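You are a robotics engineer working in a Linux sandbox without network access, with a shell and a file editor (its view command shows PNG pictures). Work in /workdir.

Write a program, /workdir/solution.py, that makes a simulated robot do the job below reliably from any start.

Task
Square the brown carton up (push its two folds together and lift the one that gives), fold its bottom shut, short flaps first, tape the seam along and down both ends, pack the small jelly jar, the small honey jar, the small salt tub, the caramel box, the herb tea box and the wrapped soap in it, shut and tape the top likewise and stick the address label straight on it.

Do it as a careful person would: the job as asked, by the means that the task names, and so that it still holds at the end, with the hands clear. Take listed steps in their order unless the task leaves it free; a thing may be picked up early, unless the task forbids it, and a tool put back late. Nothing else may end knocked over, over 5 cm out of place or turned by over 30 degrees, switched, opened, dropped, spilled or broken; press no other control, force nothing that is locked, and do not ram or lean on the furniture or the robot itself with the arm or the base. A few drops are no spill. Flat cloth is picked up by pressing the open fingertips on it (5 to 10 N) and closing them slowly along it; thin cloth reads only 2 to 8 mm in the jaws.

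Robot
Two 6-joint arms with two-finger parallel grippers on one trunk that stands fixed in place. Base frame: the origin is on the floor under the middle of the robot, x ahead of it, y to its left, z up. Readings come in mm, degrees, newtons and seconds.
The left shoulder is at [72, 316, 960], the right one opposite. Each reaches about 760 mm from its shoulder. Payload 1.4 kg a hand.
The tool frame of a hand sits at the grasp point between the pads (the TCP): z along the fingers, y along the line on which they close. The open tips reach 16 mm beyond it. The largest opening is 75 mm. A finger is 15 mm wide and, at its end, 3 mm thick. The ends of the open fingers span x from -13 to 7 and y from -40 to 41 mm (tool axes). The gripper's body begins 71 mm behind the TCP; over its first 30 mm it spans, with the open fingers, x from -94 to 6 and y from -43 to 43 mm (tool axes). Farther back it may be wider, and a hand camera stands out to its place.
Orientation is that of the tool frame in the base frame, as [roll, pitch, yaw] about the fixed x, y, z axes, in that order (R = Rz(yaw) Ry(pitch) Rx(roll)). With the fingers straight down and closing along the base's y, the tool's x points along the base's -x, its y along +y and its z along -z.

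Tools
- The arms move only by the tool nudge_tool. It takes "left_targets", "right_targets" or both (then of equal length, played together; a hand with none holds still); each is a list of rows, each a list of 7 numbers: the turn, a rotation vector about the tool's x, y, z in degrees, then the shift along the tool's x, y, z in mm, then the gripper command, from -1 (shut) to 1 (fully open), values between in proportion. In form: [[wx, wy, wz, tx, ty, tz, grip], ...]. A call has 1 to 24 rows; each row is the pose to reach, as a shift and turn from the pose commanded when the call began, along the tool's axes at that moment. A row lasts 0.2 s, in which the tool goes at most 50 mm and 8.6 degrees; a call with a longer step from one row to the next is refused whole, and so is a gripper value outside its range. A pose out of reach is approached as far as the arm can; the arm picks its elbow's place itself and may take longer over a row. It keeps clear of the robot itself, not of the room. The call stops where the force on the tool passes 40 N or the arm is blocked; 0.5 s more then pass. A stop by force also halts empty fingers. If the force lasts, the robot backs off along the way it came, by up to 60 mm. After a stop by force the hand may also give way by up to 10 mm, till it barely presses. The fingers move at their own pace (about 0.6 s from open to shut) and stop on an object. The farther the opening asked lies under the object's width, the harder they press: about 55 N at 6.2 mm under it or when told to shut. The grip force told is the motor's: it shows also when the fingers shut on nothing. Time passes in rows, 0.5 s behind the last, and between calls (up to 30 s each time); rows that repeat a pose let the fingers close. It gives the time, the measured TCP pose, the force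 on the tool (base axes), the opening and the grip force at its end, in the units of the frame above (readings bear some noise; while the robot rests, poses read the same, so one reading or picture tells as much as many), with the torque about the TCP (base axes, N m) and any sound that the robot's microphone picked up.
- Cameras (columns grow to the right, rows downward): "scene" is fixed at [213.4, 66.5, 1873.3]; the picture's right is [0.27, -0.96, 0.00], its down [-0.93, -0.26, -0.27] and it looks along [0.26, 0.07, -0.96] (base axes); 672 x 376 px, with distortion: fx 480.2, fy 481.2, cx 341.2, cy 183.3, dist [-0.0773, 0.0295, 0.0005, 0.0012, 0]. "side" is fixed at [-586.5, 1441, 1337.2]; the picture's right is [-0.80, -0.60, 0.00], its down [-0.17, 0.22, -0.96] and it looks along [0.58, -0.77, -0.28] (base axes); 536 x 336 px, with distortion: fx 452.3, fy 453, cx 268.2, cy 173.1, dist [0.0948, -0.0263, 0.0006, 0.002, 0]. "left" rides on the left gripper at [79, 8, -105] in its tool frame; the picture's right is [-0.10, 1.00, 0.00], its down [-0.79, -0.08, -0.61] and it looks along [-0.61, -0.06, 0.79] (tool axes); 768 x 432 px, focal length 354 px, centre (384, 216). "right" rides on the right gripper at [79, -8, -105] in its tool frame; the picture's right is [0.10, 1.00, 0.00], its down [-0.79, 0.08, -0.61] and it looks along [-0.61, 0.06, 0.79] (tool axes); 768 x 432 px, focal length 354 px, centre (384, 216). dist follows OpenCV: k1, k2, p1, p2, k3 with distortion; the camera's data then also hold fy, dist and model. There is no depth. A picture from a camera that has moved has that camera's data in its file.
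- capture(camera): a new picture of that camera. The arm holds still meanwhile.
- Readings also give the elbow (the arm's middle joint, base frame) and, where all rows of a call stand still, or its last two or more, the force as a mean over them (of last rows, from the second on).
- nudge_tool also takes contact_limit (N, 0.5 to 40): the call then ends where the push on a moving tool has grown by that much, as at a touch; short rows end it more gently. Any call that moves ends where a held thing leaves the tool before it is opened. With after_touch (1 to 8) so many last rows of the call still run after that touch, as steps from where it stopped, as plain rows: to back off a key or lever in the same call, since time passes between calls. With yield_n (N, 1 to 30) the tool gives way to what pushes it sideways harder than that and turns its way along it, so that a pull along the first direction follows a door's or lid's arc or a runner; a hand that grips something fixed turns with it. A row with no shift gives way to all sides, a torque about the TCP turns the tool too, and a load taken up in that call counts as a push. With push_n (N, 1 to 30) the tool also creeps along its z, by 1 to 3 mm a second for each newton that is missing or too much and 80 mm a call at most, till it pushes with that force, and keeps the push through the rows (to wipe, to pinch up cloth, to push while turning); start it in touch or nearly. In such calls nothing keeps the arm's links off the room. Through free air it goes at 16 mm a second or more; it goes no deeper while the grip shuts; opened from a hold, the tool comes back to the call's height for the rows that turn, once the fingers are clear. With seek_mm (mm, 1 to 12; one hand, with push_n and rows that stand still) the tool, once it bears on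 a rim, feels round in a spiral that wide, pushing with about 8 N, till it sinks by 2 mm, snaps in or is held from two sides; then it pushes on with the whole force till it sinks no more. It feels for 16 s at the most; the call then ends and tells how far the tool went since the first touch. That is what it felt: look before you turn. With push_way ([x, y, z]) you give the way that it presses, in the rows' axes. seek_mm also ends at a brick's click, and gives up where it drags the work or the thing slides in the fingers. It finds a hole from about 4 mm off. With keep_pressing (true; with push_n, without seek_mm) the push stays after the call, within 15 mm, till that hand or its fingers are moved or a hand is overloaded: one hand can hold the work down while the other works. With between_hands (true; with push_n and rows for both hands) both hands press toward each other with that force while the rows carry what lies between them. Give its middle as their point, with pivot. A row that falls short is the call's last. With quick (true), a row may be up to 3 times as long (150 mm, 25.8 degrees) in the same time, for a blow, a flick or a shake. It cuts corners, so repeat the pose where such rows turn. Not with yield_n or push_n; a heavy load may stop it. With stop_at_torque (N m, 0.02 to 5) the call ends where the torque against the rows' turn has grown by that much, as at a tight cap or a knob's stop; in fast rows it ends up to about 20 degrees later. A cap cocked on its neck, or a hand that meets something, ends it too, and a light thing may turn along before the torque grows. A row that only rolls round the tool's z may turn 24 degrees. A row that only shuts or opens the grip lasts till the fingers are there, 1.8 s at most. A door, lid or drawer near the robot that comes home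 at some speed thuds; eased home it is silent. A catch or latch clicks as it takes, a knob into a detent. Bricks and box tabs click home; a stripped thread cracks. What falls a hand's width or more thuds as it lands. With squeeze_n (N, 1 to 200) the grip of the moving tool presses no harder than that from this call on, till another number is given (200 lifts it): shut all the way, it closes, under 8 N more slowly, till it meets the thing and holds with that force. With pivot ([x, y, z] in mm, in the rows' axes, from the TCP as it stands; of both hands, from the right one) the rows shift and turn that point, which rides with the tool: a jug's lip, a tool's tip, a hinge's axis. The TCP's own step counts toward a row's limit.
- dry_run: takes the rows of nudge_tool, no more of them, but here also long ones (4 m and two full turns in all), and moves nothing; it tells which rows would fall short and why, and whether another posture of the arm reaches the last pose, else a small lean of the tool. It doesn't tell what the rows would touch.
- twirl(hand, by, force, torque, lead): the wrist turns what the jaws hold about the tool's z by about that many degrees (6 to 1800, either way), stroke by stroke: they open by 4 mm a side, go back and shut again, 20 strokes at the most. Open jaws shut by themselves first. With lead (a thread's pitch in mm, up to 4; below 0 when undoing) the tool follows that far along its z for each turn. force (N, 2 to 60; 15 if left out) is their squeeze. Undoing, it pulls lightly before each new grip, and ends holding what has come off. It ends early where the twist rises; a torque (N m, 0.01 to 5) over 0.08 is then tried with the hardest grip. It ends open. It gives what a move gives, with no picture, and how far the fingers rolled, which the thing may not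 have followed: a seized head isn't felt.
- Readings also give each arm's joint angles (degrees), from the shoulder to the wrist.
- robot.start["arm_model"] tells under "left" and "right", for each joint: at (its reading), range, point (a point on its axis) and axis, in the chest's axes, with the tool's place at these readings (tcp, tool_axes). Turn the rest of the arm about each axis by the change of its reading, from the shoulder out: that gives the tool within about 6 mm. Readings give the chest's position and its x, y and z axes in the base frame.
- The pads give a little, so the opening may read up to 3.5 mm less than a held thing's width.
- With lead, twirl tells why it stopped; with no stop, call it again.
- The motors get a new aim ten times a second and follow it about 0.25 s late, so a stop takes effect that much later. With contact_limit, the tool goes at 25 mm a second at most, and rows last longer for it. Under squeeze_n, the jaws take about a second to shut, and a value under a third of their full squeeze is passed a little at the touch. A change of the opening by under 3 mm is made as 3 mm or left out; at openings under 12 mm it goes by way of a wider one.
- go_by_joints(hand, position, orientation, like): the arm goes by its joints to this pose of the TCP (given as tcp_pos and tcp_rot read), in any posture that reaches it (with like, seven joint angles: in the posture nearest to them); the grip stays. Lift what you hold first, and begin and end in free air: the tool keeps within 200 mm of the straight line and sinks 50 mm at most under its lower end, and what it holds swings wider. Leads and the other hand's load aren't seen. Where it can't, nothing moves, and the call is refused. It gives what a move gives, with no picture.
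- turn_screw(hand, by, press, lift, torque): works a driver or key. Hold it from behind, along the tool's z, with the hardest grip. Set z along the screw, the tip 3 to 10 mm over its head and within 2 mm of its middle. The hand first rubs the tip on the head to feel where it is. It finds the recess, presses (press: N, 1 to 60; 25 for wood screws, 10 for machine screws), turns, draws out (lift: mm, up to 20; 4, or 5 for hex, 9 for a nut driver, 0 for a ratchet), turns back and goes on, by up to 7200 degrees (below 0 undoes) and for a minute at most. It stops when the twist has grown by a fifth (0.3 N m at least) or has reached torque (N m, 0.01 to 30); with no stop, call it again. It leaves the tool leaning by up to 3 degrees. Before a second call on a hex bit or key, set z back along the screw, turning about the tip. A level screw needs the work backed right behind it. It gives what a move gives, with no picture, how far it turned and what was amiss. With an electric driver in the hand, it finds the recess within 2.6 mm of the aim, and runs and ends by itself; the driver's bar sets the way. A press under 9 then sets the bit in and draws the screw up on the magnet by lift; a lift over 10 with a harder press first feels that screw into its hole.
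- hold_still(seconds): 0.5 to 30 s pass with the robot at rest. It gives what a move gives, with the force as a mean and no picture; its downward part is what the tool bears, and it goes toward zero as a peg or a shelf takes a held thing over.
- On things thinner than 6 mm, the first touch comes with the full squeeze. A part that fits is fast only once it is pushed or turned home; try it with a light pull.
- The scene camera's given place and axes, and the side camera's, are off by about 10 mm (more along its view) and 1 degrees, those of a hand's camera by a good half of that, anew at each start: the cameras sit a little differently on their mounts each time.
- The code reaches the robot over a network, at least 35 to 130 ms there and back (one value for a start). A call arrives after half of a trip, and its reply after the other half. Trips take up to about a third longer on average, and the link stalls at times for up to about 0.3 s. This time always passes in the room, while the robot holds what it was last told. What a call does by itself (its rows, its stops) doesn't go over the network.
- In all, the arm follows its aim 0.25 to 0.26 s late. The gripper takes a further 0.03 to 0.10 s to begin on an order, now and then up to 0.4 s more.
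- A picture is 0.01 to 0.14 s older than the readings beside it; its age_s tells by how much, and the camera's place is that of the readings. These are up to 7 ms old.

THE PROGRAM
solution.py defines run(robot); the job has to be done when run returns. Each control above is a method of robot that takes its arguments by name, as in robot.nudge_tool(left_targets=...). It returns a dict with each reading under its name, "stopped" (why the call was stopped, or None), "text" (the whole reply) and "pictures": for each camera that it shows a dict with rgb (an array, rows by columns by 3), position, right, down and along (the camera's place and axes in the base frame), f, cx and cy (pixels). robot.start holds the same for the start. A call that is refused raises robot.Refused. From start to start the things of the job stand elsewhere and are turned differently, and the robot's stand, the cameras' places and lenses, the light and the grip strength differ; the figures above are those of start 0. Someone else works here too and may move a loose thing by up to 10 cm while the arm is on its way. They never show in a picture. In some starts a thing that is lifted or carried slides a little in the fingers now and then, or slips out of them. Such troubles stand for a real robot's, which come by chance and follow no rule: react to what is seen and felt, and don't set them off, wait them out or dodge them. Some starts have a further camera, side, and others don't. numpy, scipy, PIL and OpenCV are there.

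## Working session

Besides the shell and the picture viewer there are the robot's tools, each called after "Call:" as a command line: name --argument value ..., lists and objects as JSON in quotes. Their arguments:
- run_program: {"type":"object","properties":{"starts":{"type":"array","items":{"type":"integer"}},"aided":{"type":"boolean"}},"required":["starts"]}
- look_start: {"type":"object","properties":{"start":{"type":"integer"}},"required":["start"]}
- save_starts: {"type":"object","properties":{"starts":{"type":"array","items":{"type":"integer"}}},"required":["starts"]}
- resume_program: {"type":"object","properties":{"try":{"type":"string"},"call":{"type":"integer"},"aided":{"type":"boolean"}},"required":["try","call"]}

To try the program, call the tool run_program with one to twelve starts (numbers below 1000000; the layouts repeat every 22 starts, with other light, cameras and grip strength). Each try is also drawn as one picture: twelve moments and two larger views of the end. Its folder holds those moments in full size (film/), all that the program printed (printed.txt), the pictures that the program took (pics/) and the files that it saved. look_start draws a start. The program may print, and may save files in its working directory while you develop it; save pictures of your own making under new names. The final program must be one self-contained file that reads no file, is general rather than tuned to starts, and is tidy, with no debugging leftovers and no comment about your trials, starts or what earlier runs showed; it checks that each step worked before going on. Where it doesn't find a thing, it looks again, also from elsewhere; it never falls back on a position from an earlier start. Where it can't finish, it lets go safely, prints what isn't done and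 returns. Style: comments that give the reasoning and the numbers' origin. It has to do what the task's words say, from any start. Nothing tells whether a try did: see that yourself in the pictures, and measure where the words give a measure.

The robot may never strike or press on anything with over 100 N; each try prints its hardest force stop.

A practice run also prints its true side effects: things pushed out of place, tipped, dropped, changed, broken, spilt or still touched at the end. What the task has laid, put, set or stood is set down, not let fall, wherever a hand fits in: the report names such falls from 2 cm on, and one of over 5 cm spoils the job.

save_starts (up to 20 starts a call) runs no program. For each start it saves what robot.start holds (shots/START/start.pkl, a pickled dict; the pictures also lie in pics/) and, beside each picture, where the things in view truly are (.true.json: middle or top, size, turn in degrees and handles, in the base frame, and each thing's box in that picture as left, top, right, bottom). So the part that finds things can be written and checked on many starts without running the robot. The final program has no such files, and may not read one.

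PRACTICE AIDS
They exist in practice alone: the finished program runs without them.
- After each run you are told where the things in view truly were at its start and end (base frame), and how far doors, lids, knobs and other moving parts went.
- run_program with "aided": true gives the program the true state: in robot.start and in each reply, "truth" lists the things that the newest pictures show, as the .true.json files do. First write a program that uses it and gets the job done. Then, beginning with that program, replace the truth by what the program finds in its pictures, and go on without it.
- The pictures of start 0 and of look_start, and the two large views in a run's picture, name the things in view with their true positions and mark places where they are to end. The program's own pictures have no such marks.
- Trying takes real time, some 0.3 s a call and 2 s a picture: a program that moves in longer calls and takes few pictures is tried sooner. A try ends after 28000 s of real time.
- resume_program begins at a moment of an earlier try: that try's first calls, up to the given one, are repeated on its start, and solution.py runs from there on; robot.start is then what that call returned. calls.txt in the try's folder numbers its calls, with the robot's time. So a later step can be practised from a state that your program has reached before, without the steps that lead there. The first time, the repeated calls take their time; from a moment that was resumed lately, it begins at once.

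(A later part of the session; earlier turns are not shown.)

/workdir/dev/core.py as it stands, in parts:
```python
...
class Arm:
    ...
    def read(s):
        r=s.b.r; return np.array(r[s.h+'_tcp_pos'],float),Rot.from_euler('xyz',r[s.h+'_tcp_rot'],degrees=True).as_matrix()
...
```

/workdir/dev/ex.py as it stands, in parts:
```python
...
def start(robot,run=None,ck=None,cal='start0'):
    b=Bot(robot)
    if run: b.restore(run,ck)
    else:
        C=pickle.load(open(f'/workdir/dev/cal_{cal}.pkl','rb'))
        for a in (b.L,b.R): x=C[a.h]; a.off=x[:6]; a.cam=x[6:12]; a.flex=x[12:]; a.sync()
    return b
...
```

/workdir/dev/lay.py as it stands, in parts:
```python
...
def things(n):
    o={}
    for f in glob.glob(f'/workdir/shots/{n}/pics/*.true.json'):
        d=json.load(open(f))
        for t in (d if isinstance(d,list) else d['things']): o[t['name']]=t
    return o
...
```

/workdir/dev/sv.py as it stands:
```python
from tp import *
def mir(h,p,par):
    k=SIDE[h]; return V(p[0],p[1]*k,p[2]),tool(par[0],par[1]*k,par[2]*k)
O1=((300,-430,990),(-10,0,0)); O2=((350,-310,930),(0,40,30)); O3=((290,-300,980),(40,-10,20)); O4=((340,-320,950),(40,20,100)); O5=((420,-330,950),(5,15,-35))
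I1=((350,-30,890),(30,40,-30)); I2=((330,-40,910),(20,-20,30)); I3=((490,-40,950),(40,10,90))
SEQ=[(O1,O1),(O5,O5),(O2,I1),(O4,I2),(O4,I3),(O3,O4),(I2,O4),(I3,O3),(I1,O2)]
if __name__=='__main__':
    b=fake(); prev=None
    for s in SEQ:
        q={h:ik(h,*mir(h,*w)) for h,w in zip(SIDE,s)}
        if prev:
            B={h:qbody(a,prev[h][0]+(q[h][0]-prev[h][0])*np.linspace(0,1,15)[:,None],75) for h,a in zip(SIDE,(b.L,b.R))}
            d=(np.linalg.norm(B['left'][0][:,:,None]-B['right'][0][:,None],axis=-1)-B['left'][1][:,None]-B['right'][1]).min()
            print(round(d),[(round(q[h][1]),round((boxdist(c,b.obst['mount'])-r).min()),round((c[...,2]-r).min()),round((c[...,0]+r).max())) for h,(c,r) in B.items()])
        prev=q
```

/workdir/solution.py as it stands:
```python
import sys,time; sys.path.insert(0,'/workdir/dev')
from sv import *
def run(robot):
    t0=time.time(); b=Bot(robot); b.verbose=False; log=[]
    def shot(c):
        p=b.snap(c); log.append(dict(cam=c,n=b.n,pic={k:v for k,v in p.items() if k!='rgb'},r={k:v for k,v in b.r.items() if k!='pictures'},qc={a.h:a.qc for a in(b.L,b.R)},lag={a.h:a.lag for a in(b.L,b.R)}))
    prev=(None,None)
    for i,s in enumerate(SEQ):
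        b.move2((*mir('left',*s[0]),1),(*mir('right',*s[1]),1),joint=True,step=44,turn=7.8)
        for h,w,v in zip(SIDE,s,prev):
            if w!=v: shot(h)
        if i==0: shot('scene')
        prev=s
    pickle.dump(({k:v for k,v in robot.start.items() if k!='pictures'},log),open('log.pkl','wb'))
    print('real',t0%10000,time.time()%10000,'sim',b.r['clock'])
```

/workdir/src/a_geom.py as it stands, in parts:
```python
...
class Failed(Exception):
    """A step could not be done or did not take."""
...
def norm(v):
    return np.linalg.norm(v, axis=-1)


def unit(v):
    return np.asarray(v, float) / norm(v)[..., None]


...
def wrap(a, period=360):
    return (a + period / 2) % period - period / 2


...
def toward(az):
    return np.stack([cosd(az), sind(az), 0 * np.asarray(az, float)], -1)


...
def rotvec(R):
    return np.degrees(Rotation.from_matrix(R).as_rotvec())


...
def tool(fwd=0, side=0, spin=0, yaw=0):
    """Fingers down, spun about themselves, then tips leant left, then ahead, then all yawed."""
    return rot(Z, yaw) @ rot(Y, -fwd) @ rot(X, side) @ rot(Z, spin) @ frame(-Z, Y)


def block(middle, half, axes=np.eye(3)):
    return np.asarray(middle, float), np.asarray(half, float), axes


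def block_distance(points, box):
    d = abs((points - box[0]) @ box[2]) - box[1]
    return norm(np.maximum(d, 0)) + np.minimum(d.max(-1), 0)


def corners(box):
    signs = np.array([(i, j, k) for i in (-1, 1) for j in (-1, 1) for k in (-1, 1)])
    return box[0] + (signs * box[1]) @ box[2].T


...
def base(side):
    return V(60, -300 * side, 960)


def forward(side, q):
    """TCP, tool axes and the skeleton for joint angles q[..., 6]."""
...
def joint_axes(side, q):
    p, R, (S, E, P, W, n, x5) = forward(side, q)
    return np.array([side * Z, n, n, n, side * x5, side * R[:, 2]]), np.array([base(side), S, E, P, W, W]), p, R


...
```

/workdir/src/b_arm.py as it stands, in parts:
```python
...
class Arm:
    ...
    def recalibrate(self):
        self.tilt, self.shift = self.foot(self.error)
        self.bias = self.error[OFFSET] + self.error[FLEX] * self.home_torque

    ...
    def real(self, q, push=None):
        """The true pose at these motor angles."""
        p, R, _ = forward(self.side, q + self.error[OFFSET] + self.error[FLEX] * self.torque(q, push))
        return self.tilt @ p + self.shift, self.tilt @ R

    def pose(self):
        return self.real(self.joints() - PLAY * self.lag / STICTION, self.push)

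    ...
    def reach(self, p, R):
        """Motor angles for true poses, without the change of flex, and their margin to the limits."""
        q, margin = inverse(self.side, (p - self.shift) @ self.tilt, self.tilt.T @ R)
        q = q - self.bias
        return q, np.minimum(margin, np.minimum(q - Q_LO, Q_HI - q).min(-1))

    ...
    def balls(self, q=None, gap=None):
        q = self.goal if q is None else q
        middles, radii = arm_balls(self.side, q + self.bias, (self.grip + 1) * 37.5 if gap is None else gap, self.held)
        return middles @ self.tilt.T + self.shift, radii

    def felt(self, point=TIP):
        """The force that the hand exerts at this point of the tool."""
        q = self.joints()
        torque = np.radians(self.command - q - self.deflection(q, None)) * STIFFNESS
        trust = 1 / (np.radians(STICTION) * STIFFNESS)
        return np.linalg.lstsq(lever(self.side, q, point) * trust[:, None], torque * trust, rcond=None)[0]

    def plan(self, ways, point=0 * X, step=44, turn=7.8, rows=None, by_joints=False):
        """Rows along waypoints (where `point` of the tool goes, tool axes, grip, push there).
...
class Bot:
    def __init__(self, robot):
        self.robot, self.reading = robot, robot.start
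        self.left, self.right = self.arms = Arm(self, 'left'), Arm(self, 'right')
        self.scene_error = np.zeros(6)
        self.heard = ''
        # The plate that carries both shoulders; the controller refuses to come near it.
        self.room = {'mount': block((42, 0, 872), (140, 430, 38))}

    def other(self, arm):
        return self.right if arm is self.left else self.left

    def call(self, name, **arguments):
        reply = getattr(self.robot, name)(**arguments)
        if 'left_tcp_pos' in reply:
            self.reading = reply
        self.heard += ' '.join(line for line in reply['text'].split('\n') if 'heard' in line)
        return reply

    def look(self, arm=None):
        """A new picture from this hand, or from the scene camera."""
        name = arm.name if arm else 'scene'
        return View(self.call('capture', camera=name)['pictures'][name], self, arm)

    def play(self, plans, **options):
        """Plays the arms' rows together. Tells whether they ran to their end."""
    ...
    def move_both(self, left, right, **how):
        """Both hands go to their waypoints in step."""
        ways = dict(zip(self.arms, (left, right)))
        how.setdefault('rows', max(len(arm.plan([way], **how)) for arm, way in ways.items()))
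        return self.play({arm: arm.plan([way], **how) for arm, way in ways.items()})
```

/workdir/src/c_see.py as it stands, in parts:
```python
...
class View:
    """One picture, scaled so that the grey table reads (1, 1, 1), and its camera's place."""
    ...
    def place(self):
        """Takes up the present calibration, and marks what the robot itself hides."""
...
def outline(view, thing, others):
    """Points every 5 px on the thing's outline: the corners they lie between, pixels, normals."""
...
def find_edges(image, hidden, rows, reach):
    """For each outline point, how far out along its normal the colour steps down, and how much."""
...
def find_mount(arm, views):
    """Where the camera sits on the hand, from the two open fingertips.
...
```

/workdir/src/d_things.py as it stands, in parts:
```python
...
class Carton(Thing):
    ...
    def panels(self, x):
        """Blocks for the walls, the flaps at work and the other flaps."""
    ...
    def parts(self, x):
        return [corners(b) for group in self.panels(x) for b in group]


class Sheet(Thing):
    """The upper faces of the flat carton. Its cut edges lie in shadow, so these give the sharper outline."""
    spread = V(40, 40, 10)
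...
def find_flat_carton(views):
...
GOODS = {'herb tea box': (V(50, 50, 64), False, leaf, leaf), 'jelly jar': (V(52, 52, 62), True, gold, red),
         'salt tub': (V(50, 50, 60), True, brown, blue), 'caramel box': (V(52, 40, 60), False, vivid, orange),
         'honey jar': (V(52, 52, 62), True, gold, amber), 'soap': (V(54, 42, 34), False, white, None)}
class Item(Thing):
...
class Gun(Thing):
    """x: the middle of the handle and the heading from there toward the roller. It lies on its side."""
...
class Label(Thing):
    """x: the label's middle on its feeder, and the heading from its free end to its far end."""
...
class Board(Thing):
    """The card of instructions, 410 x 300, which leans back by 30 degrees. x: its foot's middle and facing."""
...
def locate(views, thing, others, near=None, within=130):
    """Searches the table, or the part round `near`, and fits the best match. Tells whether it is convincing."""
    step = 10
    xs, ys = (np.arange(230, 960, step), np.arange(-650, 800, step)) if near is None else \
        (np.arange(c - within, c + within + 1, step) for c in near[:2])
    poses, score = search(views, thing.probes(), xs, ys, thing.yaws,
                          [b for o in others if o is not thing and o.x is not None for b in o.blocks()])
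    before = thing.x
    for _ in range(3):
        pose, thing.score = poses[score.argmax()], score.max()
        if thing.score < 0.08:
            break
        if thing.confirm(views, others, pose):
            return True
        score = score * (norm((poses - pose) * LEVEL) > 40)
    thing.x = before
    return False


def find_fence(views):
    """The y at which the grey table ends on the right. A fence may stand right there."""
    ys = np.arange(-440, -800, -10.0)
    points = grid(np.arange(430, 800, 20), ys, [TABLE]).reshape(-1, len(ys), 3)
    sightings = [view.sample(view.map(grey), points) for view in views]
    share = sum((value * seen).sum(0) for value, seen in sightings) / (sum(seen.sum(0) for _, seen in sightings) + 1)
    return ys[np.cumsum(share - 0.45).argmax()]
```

```bash
cd /workdir; for r in 030 031 042 044 046 047; do echo "## $r"; cut -c1-230 runs/${r}_start17/printed.txt | head -42; done; cat runs/031_start17/solution.py runs/030_start17/solution.py
```

```text
## 030
  CLEAR 55 {('right', 'mount'): (0.0, 'cam')}
  CLEAR 56 {('right', 'mount'): (-2.0, 'cam')}
#58 in r p[360 -89 813] err[-2 -1 -1] 0deg felt[ 3.4 0.3 -3.1] gap 44.9
#59 r p[363 -88 813] err[ 1 0 -1] 0deg felt[ 1.3 0.1 -1.3] gap 2.6
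#61 flip r p[347 -76 987] err[-1 -1 2] 0deg felt[ 0.4 -0.3 1.2] gap 2.6
     [('r', [330, -64, 866], 74.9)]
#63 down r p[347 -76 968] err[-1 -1 8] 0deg felt[ 0.6 1.3 -1.6] gap 2.6
     [('', [361, 86, 847], (90, -131.0)), ('r', [331, -62, 847], 74.9)]
CKPT held call 64
#67 l p[439 117 904] err[-4 -2 6] 1deg felt[ 1.8 -0.6 -4 ] gap 0.0
      c [395, 54, 846] yaw -152.0 tilt 90; cin [431, -14, 891] yaw -152.0 tilt None; bb=-1 fb=8 lb=-0 rb=-1 ft=0 lw=94 rw=94
      c [394, 56, 848] yaw -152.0 tilt 91; cin [430, -12, 892] yaw -152.0 tilt None; bb=-1 fb=1 lb=-0 rb=-1 ft=0 lw=94 rw=94
#71 l p[451 99 900] err[-5 0 2] 1deg felt[ 1.1 -0.4 -2.5] gap 0.0
      c [402, 37, 848] yaw -163.0 tilt 91; cin [425, -37, 892] yaw -163.0 tilt None; bb=-1 fb=4 lb=-0 rb=-1 ft=0 lw=106 rw=106
      c [398, 48, 848] yaw -157.0 tilt 91; cin [428, -23, 892] yaw -157.0 tilt None; bb=-1 fb=1 rb=-1 ft=0 bw=80 lw=100 rw=100
#75 l p[462 80 900] err[-4 2 3] 0deg felt[ 0.8 -0.5 -2.7] gap 0.0
      c [405, 26, 848] yaw -169.0 tilt 91; cin [420, -50, 892] yaw -169.0 tilt None; bb=-1 fb=5 lb=-0 rb=-1 ft=0 lw=112 rw=112
      c [400, 44, 849] yaw -159.0 tilt 91; cin [427, -28, 892] yaw -159.0 tilt None; bb=-1 fb=1 rb=-1 ft=0 bw=78 lw=102 rw=102
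#79 l p[472 58 903] err[-1 1 5] 0deg felt[ 1.4 -1.1 -3.3] gap 0.0
      c [408, 14, 848] yaw -176.0 tilt 91; cin [413, -63, 892] yaw -176.0 tilt None; bb=-1 fb=6 lb=-0 rb=-1 ft=0 lw=118 rw=118
      c [400, 44, 849] yaw -160.0 tilt 91; cin [427, -29, 892] yaw -160.0 tilt None; bb=-2 fb=2 rb=-1 ft=0 bw=78 lw=102 rw=102
## 031
#67 l p[432 127 904] err[-3 -2 6] 1deg felt[ 1.4 -0.4 -3.7] gap 0.0
      c [388, 64, 848] yaw -147.0 tilt 91; cin [430, -1, 892] yaw -147.0 tilt None; bb=-1 fb=1 lb=-0 rb=-1 rt=0 bw=90 rw=90
[406.    5.5 811.5] [ 0.7  0.7 -0. ] [ 0.3 -1.  -0. ]
CKPT sq call 72
  LIMIT left -70 [ 17.7  60.3  15.1 105.   85.3  62. ]
  LIMIT left -34 [18.6 66.6 15.1 98.6 85.3 62.9]
#74 l p[505 104 867] err[ -1  3 -68] 1deg felt[-2.8 0.4 -1.6] gap 0.0
  LIMIT left -23 [21.3 66.1 15.1 98.9 85.2 65.6]
  LIMIT left -19 [22.3 65.9 15.1 99.  85.1 66.7]
  LIMIT left -14 [23.4 65.9 15.1 98.9 85.1 67.8]
  LIMIT left -7 [24.5 60.3 27.  92.5 85.1 68.8]
#75 30 l p[503 66 900] err[ 38  3 -29] 7deg felt[-3.8 -0.7 4.1] gap 0.0
      c [378, 46, 855] yaw -154.0 tilt 92; cin [411, -25, 896] yaw -154.0 tilt None; bb=-1 fb=1 lb=2 rb=2 lt=-0 lw=100 rw=100
  LIMIT left -7 [24.5 60.3 27.  92.5 85.1 68.8]
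  LIMIT left -14 [23.4 65.9 15.1 98.9 85.1 67.8]
  LIMIT left -19 [22.3 65.9 15.1 99.  85.1 66.7]
  LIMIT left -28 [20.1 66.3 15.1 98.8 85.2 64.4]
      c [386, 48, 852] yaw -156.0 tilt 92; cin [417, -24, 895] yaw -156.0 tilt None; bb=-1 fb=1 lb=1 rb=1 lt=-0 lw=100 rw=100
  LIMIT left -23 [21.3 66.1 15.1 98.9 85.2 65.6]
  LIMIT left -19 [22.3 65.9 15.1 99.  85.1 66.7]
  LIMIT left -14 [23.4 65.9 15.1 98.9 85.1 67.8]
  LIMIT left -7 [24.5 60.3 27.  92.5 85.1 68.8]
  LIMIT left -3 [25.5 56.6 35.4 87.7 85.  69.8]
#79 60 l p[487 61 905] err[39 15 -3] 8deg felt[-5.1 -2.9 -0.9] gap 0.0
      c [371, 38, 857] yaw -158.0 tilt 93; cin [399, -36, 897] yaw -158.0 tilt None; bb=0 fb=1 lb=4 rb=3 lt=-0 lw=106 rw=106
  LIMIT left -3 [25.5 56.6 35.4 87.7 85.  69.8]
  LIMIT left -7 [24.5 60.3 27.  92.5 85.1 68.8]
  LIMIT left -14 [23.4 65.9 15.1 98.9 85.1 67.8]
  LIMIT left -19 [22.3 65.9 15.1 99.  85.1 66.7]
  LIMIT left -28 [20.1 66.3 15.1 98.8 85.2 64.4]
      c [384, 42, 851] yaw -161.0 tilt 92; cin [410, -32, 893] yaw -161.0 tilt None; bb=-0 fb=0 lb=2 rb=1 lt=-0 lw=104 rw=104
  LIMIT left -23 [21.3 66.1 15.1 98.9 85.2 65.6]
  LIMIT left -19 [22.3 65.9 15.1 99.  85.1 66.7]
  LIMIT left -14 [23.4 65.9 15.1 98.9 85.1 67.8]
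  LIMIT left -7 [24.5 60.3 27.  92.5 85.1 68.8]
  LIMIT left -3 [25.5 56.6 35.4 87.7 85.  69.8]
#83 90 l p[486 44 896] err[45 5 17] 11deg felt[-5.4 -2.2 -4.6] gap 0.0
      c [373, 20, 849] yaw -166.0 tilt 91; cin [392, -56, 892] yaw -166.0 tilt None; bb=1 fb=0 lb=2 rb=3 lt=-0 lw=114 rw=114
  LIMIT left -3 [25.5 56.6 35.4 87.7 85.  69.8]
  LIMIT left -7 [24.5 60.3 27.  92.5 85.1 68.8]
  LIMIT left -14 [23.4 65.9 15.1 98.9 85.1 67.8]
  LIMIT left -19 [22.3 65.9 15.1 99.  85.1 66.7]
## 042
     box [428.   2. 849.] 33.0 89.5
  pair arms 40 [(7, 38, '4/2/f3'), (1, 16, '4/3/plate')]
   short n- (40, -1) tilt 40 az -22 cam 129 0 48.0
   [23. 46. 26. 51.] [-2.7 -0.8 -0. ]
      c [385, 65, 848] yaw -146.0 tilt 91; cin [428, 1, 892] yaw -146.0 tilt None; bb=-1 fb=1 lb=35 rb=-1 bw=90 lw=90 rw=90
   [38. 32. 49. 50.] [-3.6 -2.1 -2.5]
      c [384, 65, 848] yaw -146.0 tilt 91; cin [427, 1, 892] yaw -146.0 tilt None; bb=-1 fb=1 lb=59 rb=-1 bw=90 lw=90 rw=90
   [47. -1. 92. 47.] [-0.3 -1.1 -5.4]
      c [383, 65, 848] yaw -146.0 tilt 91; cin [427, 2, 892] yaw -146.0 tilt None; bb=-1 fb=1 lb=104 rb=-1 bw=90 lw=90 rw=90
   [ 46. -22. 115.  51.] [ 0.1  1.  -5.1]
      c [382, 65, 846] yaw -145.0 tilt 90; cin [426, 2, 891] yaw -145.0 tilt None; bb=-1 fb=1 lb=123 rb=-1 bw=88 lw=92 rw=92
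CKPT far call 83
     box [427.   5. 846.] 35.0 92.2
   [41. 52. 38. 66.] [ 0.8  0.2 -0.4]
      c [415, 93, 846] yaw -143.0 tilt 90; cin [461, 31, 891] yaw -143.0 tilt None; bb=-1 fb=1 lb=74 rb=2 bw=89 lw=91 rw=91
   [47. 21. 66. 51.] [-0.1 -0.5  1.3]
      c [421, 97, 846] yaw -143.0 tilt 90; cin [467, 36, 891] yaw -143.0 tilt None; bb=-1 fb=1 lb=72 rb=1 bw=89 lw=91 rw=91
   [ 33. -22. 124.  39.] [ 0.3  0.2 -2.2]
      c [421, 97, 846] yaw -143.0 tilt 90; cin [467, 36, 891] yaw -143.0 tilt None; bb=-1 fb=1 lb=72 rb=4 bw=89 lw=91 rw=91
CKPT short call 93
#95 twist r p[ 388 -112 881] err[-19 -11 -23] 6deg felt[ 0.2 -0.5 0.8] gap 40.3
      c [421, 97, 846] yaw -143.0 tilt 90; bb=-1 fb=1 lb=72 rb=2 ft=1 bw=89 lw=91 rw=91
#97 twist r p[ 385 -107 881] err[-18 -11 -25] 6deg felt[0.7 0.2 0.3] gap 20.5
      c [421, 97, 846] yaw -143.0 tilt 90; bb=-1 fb=1 lb=72 rb=3 ft=1 bw=89 lw=91 rw=91
#99 twist r p[389 -96 878] err[-11 -5 -22] 5deg felt[ 0.7 0.2 -0.3] gap 0.0
      c [427, 102, 846] yaw -143.0 tilt 90; bb=-1 fb=1 lb=72 rb=2 ft=1 bw=89 lw=91 rw=91
CKPT twisted call 100
## 044
     box [429.   5. 846.] 35.0 92.4
   [39. 48. 39. 61.] [ 2.9  2.  -2.7] [ -18.   -8. -114.   20.] [-1.  -1.8 -5.6]
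      c [386, 66, 848] yaw -144.0 tilt 90; cin [431, 4, 893] yaw -144.0 tilt None; bb=-0 lb=54 rb=35 lt=-0 bw=88 lw=92 rw=92
   [57.  7. 83. 58.] [-0.8 -0.4 -4.1] [ -20.   -8. -112.   22.] [ 0.1 -0.4 -2.7]
      c [385, 65, 846] yaw -144.0 tilt 90; cin [431, 3, 891] yaw -144.0 tilt None; bb=-0 lb=54 rb=86 lt=-0 bw=88 lw=92 rw=92
   [46.  6. 83. 46.] [ 0.6 -1.6 -5. ]
      c [379, 64, 846] yaw -142.0 tilt 90; cin [427, 4, 891] yaw -142.0 tilt None; bb=-0 fb=-1 lb=99 rb=90 bw=89 lw=91 rw=91
CKPT short call 92
#94 twist r p[410 -99 905] err[2 2 1] 1deg felt[-0.9 -1.4 -3.2] gap 40.3
      c [378, 66, 846] yaw -143.0 tilt 90; cin [424, 5, 891] yaw -143.0 tilt None; bb=1 fb=-1 lb=99 rb=98 bw=89 lw=91 rw=91
#96 twist r p[406 -99 908] err[ 2 -3 2] 1deg felt[-1  0.4 -3.9] gap 20.1
      c [376, 70, 846] yaw -145.0 tilt 90; cin [421, 8, 891] yaw -145.0 tilt None; bb=19 fb=-1 lb=102 rb=91 bw=88 lw=92 rw=92
#98 twist r p[402 -92 902] err[ 0 -1 2] 1deg felt[-0.9 0.5 -3.4] gap 3.6
      c [381, 69, 846] yaw -146.0 tilt 90; cin [424, 5, 891] yaw -146.0 tilt None; bb=58 fb=-1 lb=104 rb=92 bw=88 lw=92 rw=92
CKPT twisted call 99
## 046
      c [379, 68, 847] yaw -145.0 tilt 90; cin [422, 5, 892] yaw -145.0 tilt None; bb=35 fb=-1 lb=88 rb=86 bw=88 lw=92 rw=92
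     box [424.   8. 847.] 35.0 92.3
   l n+ tilt 20 az 23 cam 179 al 40 ph 36 clear 12 3/2/root marg 12
   [32. 51. 32. 60.] [ 2.2 -4.5 -2.9] [420.7  11.8 847. ] 36
      c [382, 70, 846] yaw -146.0 tilt 90; cin [425, 6, 891] yaw -146.0 tilt None; bb=35 fb=34 lb=87 rb=87 bw=89 lw=91 rw=91
   [51. 29. 60. 59.] [ 2.2 -3.8 -6.5] [421.2  11.5 847. ] 36
      c [383, 70, 846] yaw -146.0 tilt 90; cin [425, 6, 891] yaw -146.0 tilt None; bb=35 fb=65 lb=88 rb=89 bw=89 lw=91 rw=91
   [50.  6. 83. 50.] [  0.9  -0.5 -17.4] [424.9   8.6 847. ] 35
      c [383, 70, 846] yaw -146.0 tilt 90; cin [425, 7, 891] yaw -146.0 tilt None; bb=35 fb=90 lb=90 rb=90 bw=89 lw=91 rw=91
      c [382, 71, 846] yaw -146.0 tilt 90; cin [425, 8, 891] yaw -146.0 tilt None; bb=29 fb=90 lb=90 rb=93 bw=89 lw=91 rw=91
CKPT left call 112
      c [380, 74, 846] yaw -148.0 tilt 90; cin [421, 9, 891] yaw -148.0 tilt None; bb=29 fb=90 lb=90 rb=90 bw=89 lw=91 rw=91
   r n- tilt 50 az 22 cam -169 al -50 ph 40 clear 30  marg 46
   [61.  4. 87. 61.] [ 2.2  2.  -5.3]
      c [391, 61, 846] yaw -136.0 tilt 90; cin [444, 6, 891] yaw -136.0 tilt None; bb=29 fb=90 lb=90 rb=90 bw=88 lw=92 rw=92
   [56.  4. 86. 57.] [ 1.5  0.5 -9.7]
      c [391, 61, 846] yaw -136.0 tilt 90; cin [444, 6, 891] yaw -136.0 tilt None; bb=29 fb=90 lb=90 rb=90 bw=88 lw=92 rw=92
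CKPT long call 119
      c [383, 54, 846] yaw -131.0 tilt 90; cin [441, 4, 891] yaw -131.0 tilt None; bb=29 fb=51 lb=86 rb=88 bw=89 lw=91 rw=91
CKPT longup call 121
## 047
   r n- tilt 50 az 22 cam -169 al -50 ph 39 clear 30  marg 46
  route r via 4,4 rows 8 clear 23
   [55. 22. 68. 59.] [-0.5  1.7 -5.8]
      c [380, 75, 846] yaw -147.0 tilt 90; cin [422, 11, 891] yaw -147.0 tilt None; bb=74 fb=90 lb=90 rb=90 bw=89 lw=91 rw=91
   [55.  5. 85. 56.] [ 0.4 -0.1 -8.6]
      c [380, 75, 846] yaw -147.0 tilt 90; cin [422, 10, 891] yaw -147.0 tilt None; bb=90 fb=90 lb=90 rb=90 bw=89 lw=91 rw=91
      c [382, 73, 846] yaw -146.0 tilt 90; cin [425, 9, 891] yaw -146.0 tilt None; bb=46 fb=50 lb=87 rb=87 bw=90 lw=90 rw=90
     box [424.  11. 846.] 34.0 90.0
CKPT longup call 121
  route r via 4,6 rows 10 clear 28
{'name': 'red tape gun', 'centre': [599.0, -341.0, 749.0], 'size': [307.0, 125.0, 58.0], 'yaw': 45.0, 'tilt': 0, 'foot_top_z': [720.0, 778.0], 'handles': [[545.0, -419.0, 749.0]]}
  route l via 0,0 rows 3 clear 28
#125 l p[351 -31 924] err[-2 -3 -3] 1deg felt[ 0.6 0.3 -9.8] gap 65.0
      c [382, 74, 846] yaw -147.0 tilt 90; cin [424, 10, 891] yaw -147.0 tilt None; bb=84 fb=85 lb=89 rb=89 bw=90 rw=90
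#127 l p[349 -26 913] err[-4 2 4] 0deg felt[ 2.7 -1.1 -22.4] gap 41.9
      c [383, 70, 846] yaw -147.0 tilt 90; cin [425, 6, 891] yaw -147.0 tilt None; bb=90 fb=90 lb=90 bt=2 ft=0 bw=89 lw=91
CKPT hold call 128
import sys; sys.path.insert(0,'/workdir/dev')
from job import *
def run(robot):
    b=start(robot,'030_start17','held'); L,R=b.L,b.R
    C=V(430,0,0)
    a=V(cosd(35),sind(35),0); d=np.cross(a,Z); O=C-110*a+Z*885
    def P(t,o=0): u=rot(Z,-t)@a; return O-75*d+u*190-np.cross(u,Z)*(4+o)
    T=tool(30,0,0,-50)
    b.move(L,P(-15,30)+Z*60,T,-1,joint=True,pt=TIP,tag=''); b.move(L,P(-15,30),pt=TIP,tag='')
    b.move(L,P(-4),pt=TIP,step=10); b.move(L,P(-15,30),pt=TIP,tag=''); b.move(L,P(-15,30)+Z*140,pt=TIP,tag=''); st(b)
    C,a,d=carton(b); print(C,a,d); b.save('sq')
    k=1
    def P(t,r=60,o=4): return C+k*110*a+Z*47+r*(Z*cosd(t)-k*a*sind(t))+o*(k*a*cosd(t)+Z*sind(t))
    T=tool(-5,0,0,az(a))
    b.move(L,P(0,130,40),T,joint=True,pt=TIP,tag=''); b.move(L,P(0,60,30),pt=TIP)
    for top in (30,60,90,110,130,150):
        b.play({L:L.plan([(P(t),) for t in range(0,top+1,10)],pt=TIP,step=15)},tag=top); st(b)
        if top in(90,130): b.snap('left')
        b.play({L:L.plan([(P(t,60,4 if t else 15),) for t in range(top,-1,-10)],pt=TIP,step=15)},tag=''); st(b)
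import sys; sys.path.insert(0,'/workdir/dev')
from job import *
def run(robot):
    b=start(robot,'023_start17','square'); L,R=b.L,b.R
    b.obst['mount']=(V(42,0,872),V(140,430,38),np.eye(3))
    park(b,L)
    C=V(430,0,0); stand(b,V(475,22,799),Y,C); b.save('held')
    a=V(cosd(35),sind(35),0); d=np.cross(a,Z); O=C-110*a+Z*885
    def P(t,o=0): u=rot(Z,-t)@a; return O-75*d+u*190-np.cross(u,Z)*(4+o)
    T=tool(30,0,0,-50)
    b.move(L,P(-15,30)+Z*60,T,-1,joint=True,pt=TIP,tag=''); b.move(L,P(-15,30),pt=TIP,tag='')
    for t in (0,7,14,21):
        b.move(L,P(t),pt=TIP,step=10); st(b); b.move(L,P(-15,10),pt=TIP,tag=''); st(b)
```

```bash
cd /workdir; export OMP_NUM_THREADS=1 OPENBLAS_NUM_THREADS=1; python3 - <<'E'
p='src/b_arm.py'; s=open(p).read()
s=s.replace('''        self.room = {'mount': block((42, 0, 872), (140, 430, 38))}
''','''        self.room = [block((42, 0, 872), (140, 430, 38))]
        self.things = []
''')
s=s.rstrip()+'''

    def obstacles(self, *spared):
        return self.room + [b for t in self.things if t not in spared and t.x is not None for b in t.blocks()]

    def clearance(self, arm, q, gap, blocks, touching=False, other=None):
        """How near the arm comes to anything at q[..., 6]. The finger ends may be meant to touch."""
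        middles, radii = arm.balls(q, gap)
        d = middles[..., 2] - TABLE
        for box in blocks:
            d = np.minimum(d, block_distance(middles, box))
        if touching:
            d[..., FINGER_ENDS] = 99
        for middle, radius in zip(*(other or self.other(arm).balls())):
            d = np.minimum(d, norm(middles - middle) - radius - 10)
        return (d - radii).min(-1)

    def rate(self, arm, tcps, Rs, gap, blocks, room=20, **how):
        """Merit of hand poses [choice, step]: their clearance up to `room` mm and their margin up to 15 degrees."""
        q, margin = arm.reach(*np.broadcast_arrays(tcps[..., None], Rs)[:1][0][None, ..., 0], np.broadcast_to(Rs, tcps.shape + (3,)))
        merit = np.minimum(margin.min(-1), 15) - 100 * (margin.min(-1) < 2)
        within = merit > -50
        merit[within] += np.minimum(self.clearance(arm, q[within], gap, blocks, True, **how).min(-1), room)
        return merit

    def route(self, arm, to, R, grip=None, point=0 * X, spared=()):
        """Rows to a pose, by way of the two detours that keep best clear of everything (30 mm if they can)."""
        grip = arm.grip if grip is None else grip
        gap, blocks = (max(grip, arm.grip) + 1) * 37.5, self.obstacles(*spared)
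        goal, margin = arm.reach(to - R @ point, R)
        if margin < -5:
            raise Failed(f'the {arm.name} hand cannot reach {to.round()}')

        def cost(qa, qb, count):
            q = qa[..., None, :] + (qb - qa)[..., None, :] * np.linspace(0, 1, count)[:, None]
            p, Rs, _ = forward(arm.side, q)
            turn = np.arccos(np.clip(((Rs[..., 1:, :, :] * Rs[..., :-1, :, :]).sum((-1, -2)) - 1) / 2, -1, 1))
            rows = np.maximum(norm(np.diff(p, axis=-2)) / 44, np.degrees(turn) / 7.8).sum(-1)
            near = np.maximum(0, 30 - self.clearance(arm, q, gap, blocks))
            return rows * (1 + (near ** 2 / 60 + 3 * np.maximum(0, near - 24)).mean(-1)) + 0.3 * (rows > 0.01)

        outs, ins = arm.detours(arm.reach(*arm.aim)[0]), arm.detours(goal)
        total = cost(outs[0], outs, 5)[:, None] + cost(outs[:, None], ins[None], 12) + cost(ins, goal, 5)
        i, j = np.unravel_index(total.argmin(), total.shape)
        ways = [arm.real(q) for q in [outs[i]] * bool(i) + [ins[j]] * bool(j)] + [(to - R @ point, R)]
        return arm.plan([(*way, grip, 0 * X) for way in ways], by_joints=True)

    def go(self, arm, to, R, grip=None, **how):
        if not self.play({arm: self.route(arm, to, R, grip, **how)}):
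            raise Failed(f'the {arm.name} arm was stopped on its way')
'''
s=s.replace('''        q, margin = arm.reach(*np.broadcast_arrays(tcps[..., None], Rs)[:1][0][None, ..., 0], np.broadcast_to(Rs, tcps.shape + (3,)))
''','''        q, margin = arm.reach(tcps, np.broadcast_to(Rs, tcps.shape + (3,)))
''')
s=s.replace('''    def felt(self''','''    def detours(self, q):
        """q itself, and postures near it with the hand drawn up, back or out."""
        p, R, _ = forward(self.side, q)
        out = unit((p - base(self.side)) * LEVEL)
        aside = np.cross(out, Z) * self.side
        found = [q]
        for d in (Z * 50, Z * 100, Z * 170, -R[:, 2] * 50, -R[:, 2] * 100, Z * 90 - out * 70, Z * 150 - out * 120,
                  Z * 110 + aside * 110):
            x = q
            for _ in range(4):  # damped least squares, in which a degree counts as 1.2 mm
                axes, origins, p1, R1 = joint_axes(self.side, x)
                M = np.c_[np.radians(np.cross(axes, p1 - origins)), axes * 1.2]
                x = x + np.linalg.solve(M @ M.T + 0.5 * np.eye(6), M @ np.r_[p + d - p1, rotvec(R @ R1.T) * 1.2])
                x = np.clip(x, np.maximum(Q_LO + 6, V(-180, -180, 40, -180, -180, -180)), Q_HI - 6)
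            found.append(x)
        return np.array(found)

    def felt(self''')
open(p,'w').write(s)
p='src/d_things.py'; s=open(p).read()
s=s.replace('''        return [corners(b) for group in self.panels(x) for b in group]
''','''        return [corners(b) for group in self.panels(x) for b in group]

    def blocks(self):
        return sum(self.panels(self.x), [])
''')
s=s.replace("thing.score < 0.08","thing.score < 0.03")
open(p,'w').write(s)
E
cat > src/e_survey.py <<'E'
# =====================================================================================
# Looking round. The hands take pictures of the flat carton from very different postures:
# as it must come out at one place in all of them, they tell each arm's errors.
# =====================================================================================
# Postures of the right hand, which the left one takes mirrored: TCP, then lean ahead, lean aside, spin, yaw.
REST = (240, -330, 990, 5, 0, 0, 0)
NEAR, FAR = (310, -350, 990, -15, 0, 0, -8), (400, -320, 960, 5, 10, -35, 0)
WIDE, WIDE_FAR = (310, -500, 990, 0, 0, 0, -35), (420, -480, 980, 10, 0, -20, -20)  # the left side has no fence
SIDEWAYS, AHEAD, ROLLED = (350, -290, 935, 0, 40, 30, 0), (290, -300, 980, 40, -10, 20, 0), (340, -300, 950, 40, 20, 100, 0)
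ACROSS, OVER, BEYOND = (350, -30, 910, 30, 40, -30, 0), (330, -40, 920, 20, -20, 30, 0), (490, -40, 950, 40, 10, 90, 0)
ROUND = ((WIDE, NEAR), (WIDE_FAR, FAR), (SIDEWAYS, ACROSS), (ROLLED, OVER), (ROLLED, BEYOND), (AHEAD, ROLLED),
         (OVER, ROLLED), (BEYOND, AHEAD), (ACROSS, SIDEWAYS), (NEAR, REST))


def posture(arm, numbers):
    x, y, z, ahead, aside, spin, yaw = numbers
    return V(x, y * arm.side, z), tool(ahead, aside * arm.side, spin * arm.side, yaw * arm.side)


def rest(bot, *arms, grip=None):
    """Takes the hands out of the way of the work and of the scene camera."""
    for arm in arms or bot.arms:
        if norm(arm.aim[0] - posture(arm, REST)[0]) > 5:
            bot.go(arm, *posture(arm, REST), grip)


def look_round(bot):
    views = []
    for pair in ((REST, REST),) + ROUND:
        moved = [arm for arm, new in zip(bot.arms, pair) if norm(arm.aim[0] - posture(arm, new)[0]) > 5]
        bot.move_both(*[(*posture(arm, new), 1) for arm, new in zip(bot.arms, pair)], by_joints=True)
        views += [bot.look()] * (not views) if not views else []
        views += [bot.look(arm) for arm in moved]
    return views


def calibrate(bot, views, things, reaches):
    fit(views, things, bot.things, reaches, calibrate=True)
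    for view in views:
        view.place()


def survey(bot, views):
    for arm in bot.arms:
        find_mount(arm, [v for v in views if v.arm is arm])
    for view in views:
        view.place()
    bot.carton = find_flat_carton(views[:5])
    if bot.carton is None:
        raise Failed('the flat carton is not to be seen')
    bot.things = [bot.carton]
    calibrate(bot, views, bot.things, (40, 30, 20, 12))
    calibrate(bot, views, bot.things, (8, 5, 3))
    bot.board, bot.gun, bot.label, bot.items = Board(), Gun(), Label(), [Item(name) for name in GOODS]
    for thing in [bot.board, bot.gun, bot.label] + bot.items:
        locate(views, thing, bot.things)
        bot.things.append(thing)
    calibrate(bot, views, [t for t in bot.things if t is not bot.board and t.x is not None], (4, 3, 3))
    bot.fence = find_fence(views)
    bot.room.append(block((600, bot.fence - 100, 1000), (900, 100, 1000)))
E
python3 - <<'E'
p='/workdir/src/e_survey.py'; s=open(p).read()
s=s.replace("        views += [bot.look()] * (not views) if not views else []\n        views += [bot.look(arm) for arm in moved]","        views += [bot.look(arm) for arm in moved + [None] * (not views)]")
open(p,'w').write(s)
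E
cat > dev/hooks.py <<'E'
# ---------------- dev hooks (never in the final file) ----------------
import pickle,glob,sys,time,os,json,traceback
np.set_printoptions(precision=1,suppress=True,linewidth=200)
_log=open('log.txt','w',buffering=1) if os.path.basename(os.getcwd())[:3].isdigit() else sys.stdout
def LOG(*a): print(*a,file=_log)
DEV={'n':0,'truth':{},'tn':{},'pics':[]}
_call=Bot.call
def _c(self,name,**kw):
    r=_call(self,name,**kw); DEV['n']+=1
    if name=='capture':
        for t in r.get('truth',[]): DEV['truth'][t['name']]=t; DEV['tn'][t['name']]=DEV['n']
        DEV['pics'].append(dict(n=DEV['n'],cam=kw['camera'],pic={k:v for k,v in r['pictures'][kw['camera']].items() if k!='rgb'},r={k:v for k,v in r.items() if k not in('pictures','text')},
            arms={a.name:{k:(np.copy(getattr(a,k)) if k in('lag','error') else getattr(a,k)) for k in('lag','error','load','push','held')} for a in self.arms},scene_error=self.scene_error.copy(),stage=DEV.get('stage'),things=[(type(t).__name__,t.name,getattr(t,'state',None),None if t.x is None else np.copy(t.x)) for t in self.things]))
    ex=[l for l in r['text'].split('\n') if any(w in l for w in('heard','leant','out of reach','slip','left the'))]
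    if r.get('stopped') or ex: LOG('   !',DEV['n'],r.get('stopped') or '',' '.join(ex)[:200])
    return r
Bot.call=_c
def _who():
    f=sys._getframe(2); o=[]
    while f and len(o)<2:
        if f.f_code.co_name not in('move','move_both','play','_p','<listcomp>','<lambda>'): o.append(f'{f.f_code.co_name}')
        f=f.f_back
    return '<'.join(o)
_play=Bot.play
def _p(self,plans,**kw):
    clear={a:self.clearance(a,np.array([r[0] for r in pl]),(pl[-1][1]+1)*37.5,self.room+[b for t in self.things if t.x is not None and t.name in('instruction board','label') for b in t.blocks()],True).min() for a,pl in plans.items()}
    ok=_play(self,plans,**kw)
    LOG(f"#{DEV['n']} t{self.reading['clock']:.0f} {_who()}",*[f"| {a.name[0]} {a.at(TIP).round().astype(int)} e{(a.pose()[0]-a.aim[0]).round().astype(int)} f{a.felt(a.push[1] if a.push is not None else TIP).round(1)} g{a.gap:.0f}"+(f' CLEAR{clear[a]:.0f}' if clear[a]<5 else '') for a in plans])
    return ok
Bot.play=_p
NAMES={'herb tea box':'herb tea box','jelly jar':'small jelly jar','salt tub':'small salt tub','caramel box':'caramel box','honey jar':'small honey jar','soap':'wrapped soap','label':'address label','tape gun':'red tape gun'}
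def err(t,T):
    u=T.get(NAMES.get(t.name))
    if t.name=='flat carton' and 'brown carton' in T: u=T['brown carton']; return t.x-np.r_[(V(*u['centre'])+toward(u['yaw'])*75)[:2],u['yaw']]
    if u is None or t.x is None: return None
    if t.name=='tape gun': return np.r_[t.x[:2]-u['handles'][0][:2],wrap(t.x[2]-u['yaw'])]
    if t.name=='label': return np.r_[t.x[:2]-u['centre'][:2],wrap(t.x[2]-u['yaw']-90)]
    return np.r_[t.x[:2]-u['centre'][:2],0 if t.round else wrap(t.x[2]-u['yaw'],90 if 'tea' in t.name else 180)]
def ctruth(fresh=3):
    T={k:t for k,t in DEV['truth'].items() if DEV['tn'][k]>DEV['n']-fresh}; o=''
    for k in ('brown carton','brown carton inside'):
        if k in T: t=T[k]; o+=f" {k[6:7]}{k[13:15]} {[int(v) for v in t.get('centre',t.get('top'))]} yaw {t.get('yaw')} tilt {t.get('tilt')};"
    for k,t in sorted(T.items(),key=lambda kt:kt[0].split()[::-1]):
        if 'now' in t: o+=' '+''.join(w[0] for w in k.split()[2:4])+f"={t['now']:.0f}"
    return o
def st(bot,cam='scene'): bot.call('capture',camera=cam); LOG('      TRUE',ctruth(1))
def save(bot,name):
    robot,bot.robot,r=bot.robot,None,bot.reading; bot.reading=None
    pickle.dump((DEV['n'],r['clock'],r['left_tcp_pos'],r['right_tcp_pos'],DEV['truth']),open(f'ck_{name}.key','wb'))
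    arms=[{k:v for k,v in a.__dict__.items() if k!='bot'} for a in bot.arms]
    def flat(v):
        if isinstance(v,Thing): return ('THING',id(v),type(v).__name__,{k:(('FN',x.__name__) if callable(x) else x) for k,x in v.__dict__.items()})
        if isinstance(v,Arm): return ('ARM',v.name)
        return [flat(x) for x in v] if isinstance(v,list) else v
    pickle.dump((arms,{k:flat(v) for k,v in bot.__dict__.items() if k not in('left','right','arms','robot','reading')}),open(f'ck_{name}.pkl','wb'))
    bot.robot,bot.reading=robot,r; LOG(f'CKPT {name} call {DEV["n"]} t {r["clock"]:.0f}')
def load(bot,f):
    arms,rest_=pickle.load(open(f,'rb')); made={}
    for a,d in zip(bot.arms,arms): a.__dict__.update(d)
    def un(v):
        if isinstance(v,tuple) and len(v) and isinstance(v[0],str):
            if v[0]=='FN': return globals()[v[1]]
            if v[0]=='ARM': return getattr(bot,v[1])
            if v[0]=='THING':
                if v[1] not in made: t=made[v[1]]=object.__new__(globals()[v[2]]); t.__dict__.update({k:un(x) for k,x in v[3].items()})
                return made[v[1]]
        return [un(x) for x in v] if isinstance(v,list) else v
    bot.__dict__.update({k:un(v) for k,v in rest_.items()})
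def restore(bot):
    r=bot.reading
    if r['clock']<1: return None
    for f in sorted(glob.glob('/workdir/runs/*/ck_*.key'))[::-1]:
        n,c,l,rr,T=pickle.load(open(f,'rb'))
        if abs(c-r['clock'])<.3 and norm(V(*l)-r['left_tcp_pos'])<1 and norm(V(*rr)-r['right_tcp_pos'])<1:
            load(bot,f[:-3]+'pkl'); DEV['n']=n; DEV['truth']=T; DEV['tn']={k:-99 for k in T}; LOG('restored',f); return os.path.basename(f)[3:-4]
    raise Exception('no checkpoint')
def stages(robot,steps):
    bot=Bot(robot); at=restore(bot)
    try:
        for name,f in steps:
            if at and name!=at: continue
            at=None; DEV['stage']=name; save(bot,name); f(bot)
        save(bot,'end'); print('DONE',round(bot.reading['clock']))
    except Exception as e:
        LOG('FAILED',DEV['stage'],traceback.format_exc()[-900:] if not isinstance(e,Failed) else e); print('FAILED',DEV['stage'],repr(e)[:200])
    pickle.dump(DEV['pics'],open('pics.pkl','wb'))
def report(bot):
    for t in bot.things:
        e=err(t,DEV['truth']); LOG('   ',t.name,None if t.x is None else t.x.round(),'err',e,round(t.support,2),t.found)
E
cat > build.py <<'E'
"""build.py [dev main file]: solution.py = src/*.py (+ dev hooks + main)"""
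import glob,sys
s='\n\n\n'.join(open(f).read().strip() for f in sorted(glob.glob('/workdir/src/*.py')))+'\n'
if sys.argv[1:]: s+='\n\n'+open('/workdir/dev/hooks.py').read()+'\n'+open(sys.argv[1]).read()
compile(s,'solution.py','exec'); open('/workdir/solution.py','w').write(s); print(s.count('\n'),'lines')
E
cat > dev/m.py <<'E'
def s_survey(bot):
    survey(bot,look_round(bot)); report(bot); LOG('fence',bot.fence,bot.scene_error)
def run(robot): stages(robot,[('survey',s_survey)])
E
python3 build.py dev/m.py
cat > dev/off.py <<'E'
"""offline harness"""
import glob,pickle,sys,os,time,json
exec('\n'.join(open(f).read() for f in sorted(glob.glob('/workdir/src/*.py'))+['/workdir/dev/hooks.py']))
sys.path.insert(0,'/workdir'); from mont import mont
class Fake: pass
def blank():
    r=Fake(); r.start=pickle.load(open('/workdir/shots/17/start.pkl','rb')); return Bot(r)
def folder(run,s): return f'/workdir/runs/{int(run):03d}_start{s}'
def state(run,s,ck):
    b=blank(); load(b,f'{folder(run,s)}/ck_{ck}.pkl'); return b
def pictures(run,s,pick=lambda L:True,raw=False,b=None):
    """views as the program had them; raw: without calibration"""
    d=folder(run,s); b=b or blank(); views=[]; T={}
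    for L in pickle.load(open(d+'/pics.pkl','rb')):
        if not pick(L): continue
        b.reading=L['r']
        for a in b.arms:
            a.__dict__.update({k:v for k,v in L['arms'][a.name].items() if k!='error'})
            if not raw: a.error[:]=L['arms'][a.name]['error']; a.recalibrate()
        if not raw: b.scene_error[:]=L['scene_error']
        v=View(dict(L['pic'],rgb=cv2.imread(f"{d}/pics/{L['n']:03d}_{L['cam']}.png")[:,:,::-1].copy()),b,getattr(b,L['cam'],None)); v.L=L; views.append(v)
        T.update({t['name']:t for t in L['r'].get('truth',[])})
    return b,views,T
def draw(v,things,others=()):
    im=np.clip(v.rgb*120,0,255).astype(np.uint8)[:,:,::-1].copy(); im[v.hidden>0]=im[v.hidden>0]//2+V(60,0,0).astype(np.uint8)
    for t in things:
        if t.x is None: continue
        rows,h=outline(v,t,others)
        if len(rows):
            o,d=find_edges(v.map(t.colour),h,rows,3)
            for r,o,d in zip(rows,o,d): cv2.circle(im,tuple(np.rint(r[3:5]).astype(int).tolist()),1,(0,255,0) if d>.2 and abs(o)<2 else (0,0,255),-1)
    return im[::-1,::-1].copy() if v.arm else im
E
cd dev; rm -f cache_055*; python3 - <<'E'
from off import *
b=blank(); b.room.append(block((600,-480-100,1000),(900,100,1000))); prev=None
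bd=Board(); bd.x=V(630,0,0); b.room+=bd.blocks()
for pair in ((REST,REST),)+ROUND:
    q=[a.reach(*posture(a,p)) for a,p in zip(b.arms,pair)]
    if prev:
        Q=[p[0]+(n[0]-p[0])*np.linspace(0,1,15)[:,None] for p,n in zip(prev,q)]
        print([(round(float(m[1])),round(min(b.clearance(a,Q[i][k],75,b.room,other=b.other(a).balls(Q[1-i][k],75)) for k in range(15))),round((a.balls(Q[i],75)[0][...,2]-a.balls(Q[i],75)[1]).min())) for i,(a,m) in enumerate(zip(b.arms,q))],len(b.left.plan([posture(b.left,pair[0])],by_joints=True)))
    for a,p in zip(b.arms,pair): a.aim=posture(a,p)
    prev=q
t=time.time(); print(len(b.route(b.left,V(450,0,800),tool())),time.time()-t)
E
```

```text
1218 lines
[(7, 89, 975), (-3, 54, 975)] 5
[(14, 106, 963), (17, 52, 938)] 3
[(14, 106, 901), (41, 52, 870)] 11
[(13, 70, 901), (13, 53, 856)] 13
[(13, 70, 911), (60, 88, 886)] 1
[(39, 70, 911), (13, 48, 911)] 13
[(13, 88, 889), (13, 48, 911)] 10
[(60, 88, 886), (39, 47, 911)] 12
[(41, 52, 868), (14, 43, 901)] 17
[(-3, 53, 866), (13, 43, 901)] 13
10 0.0746004581451416
```

```bash
cd /workdir; sed -i 's/NEAR, FAR = (310, -350, 990, -15, 0, 0, -8)/NEAR, FAR = (310, -350, 975, -6, 0, 0, -8)/' src/e_survey.py; python3 build.py dev/m.py
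```

```text
1218 lines
```

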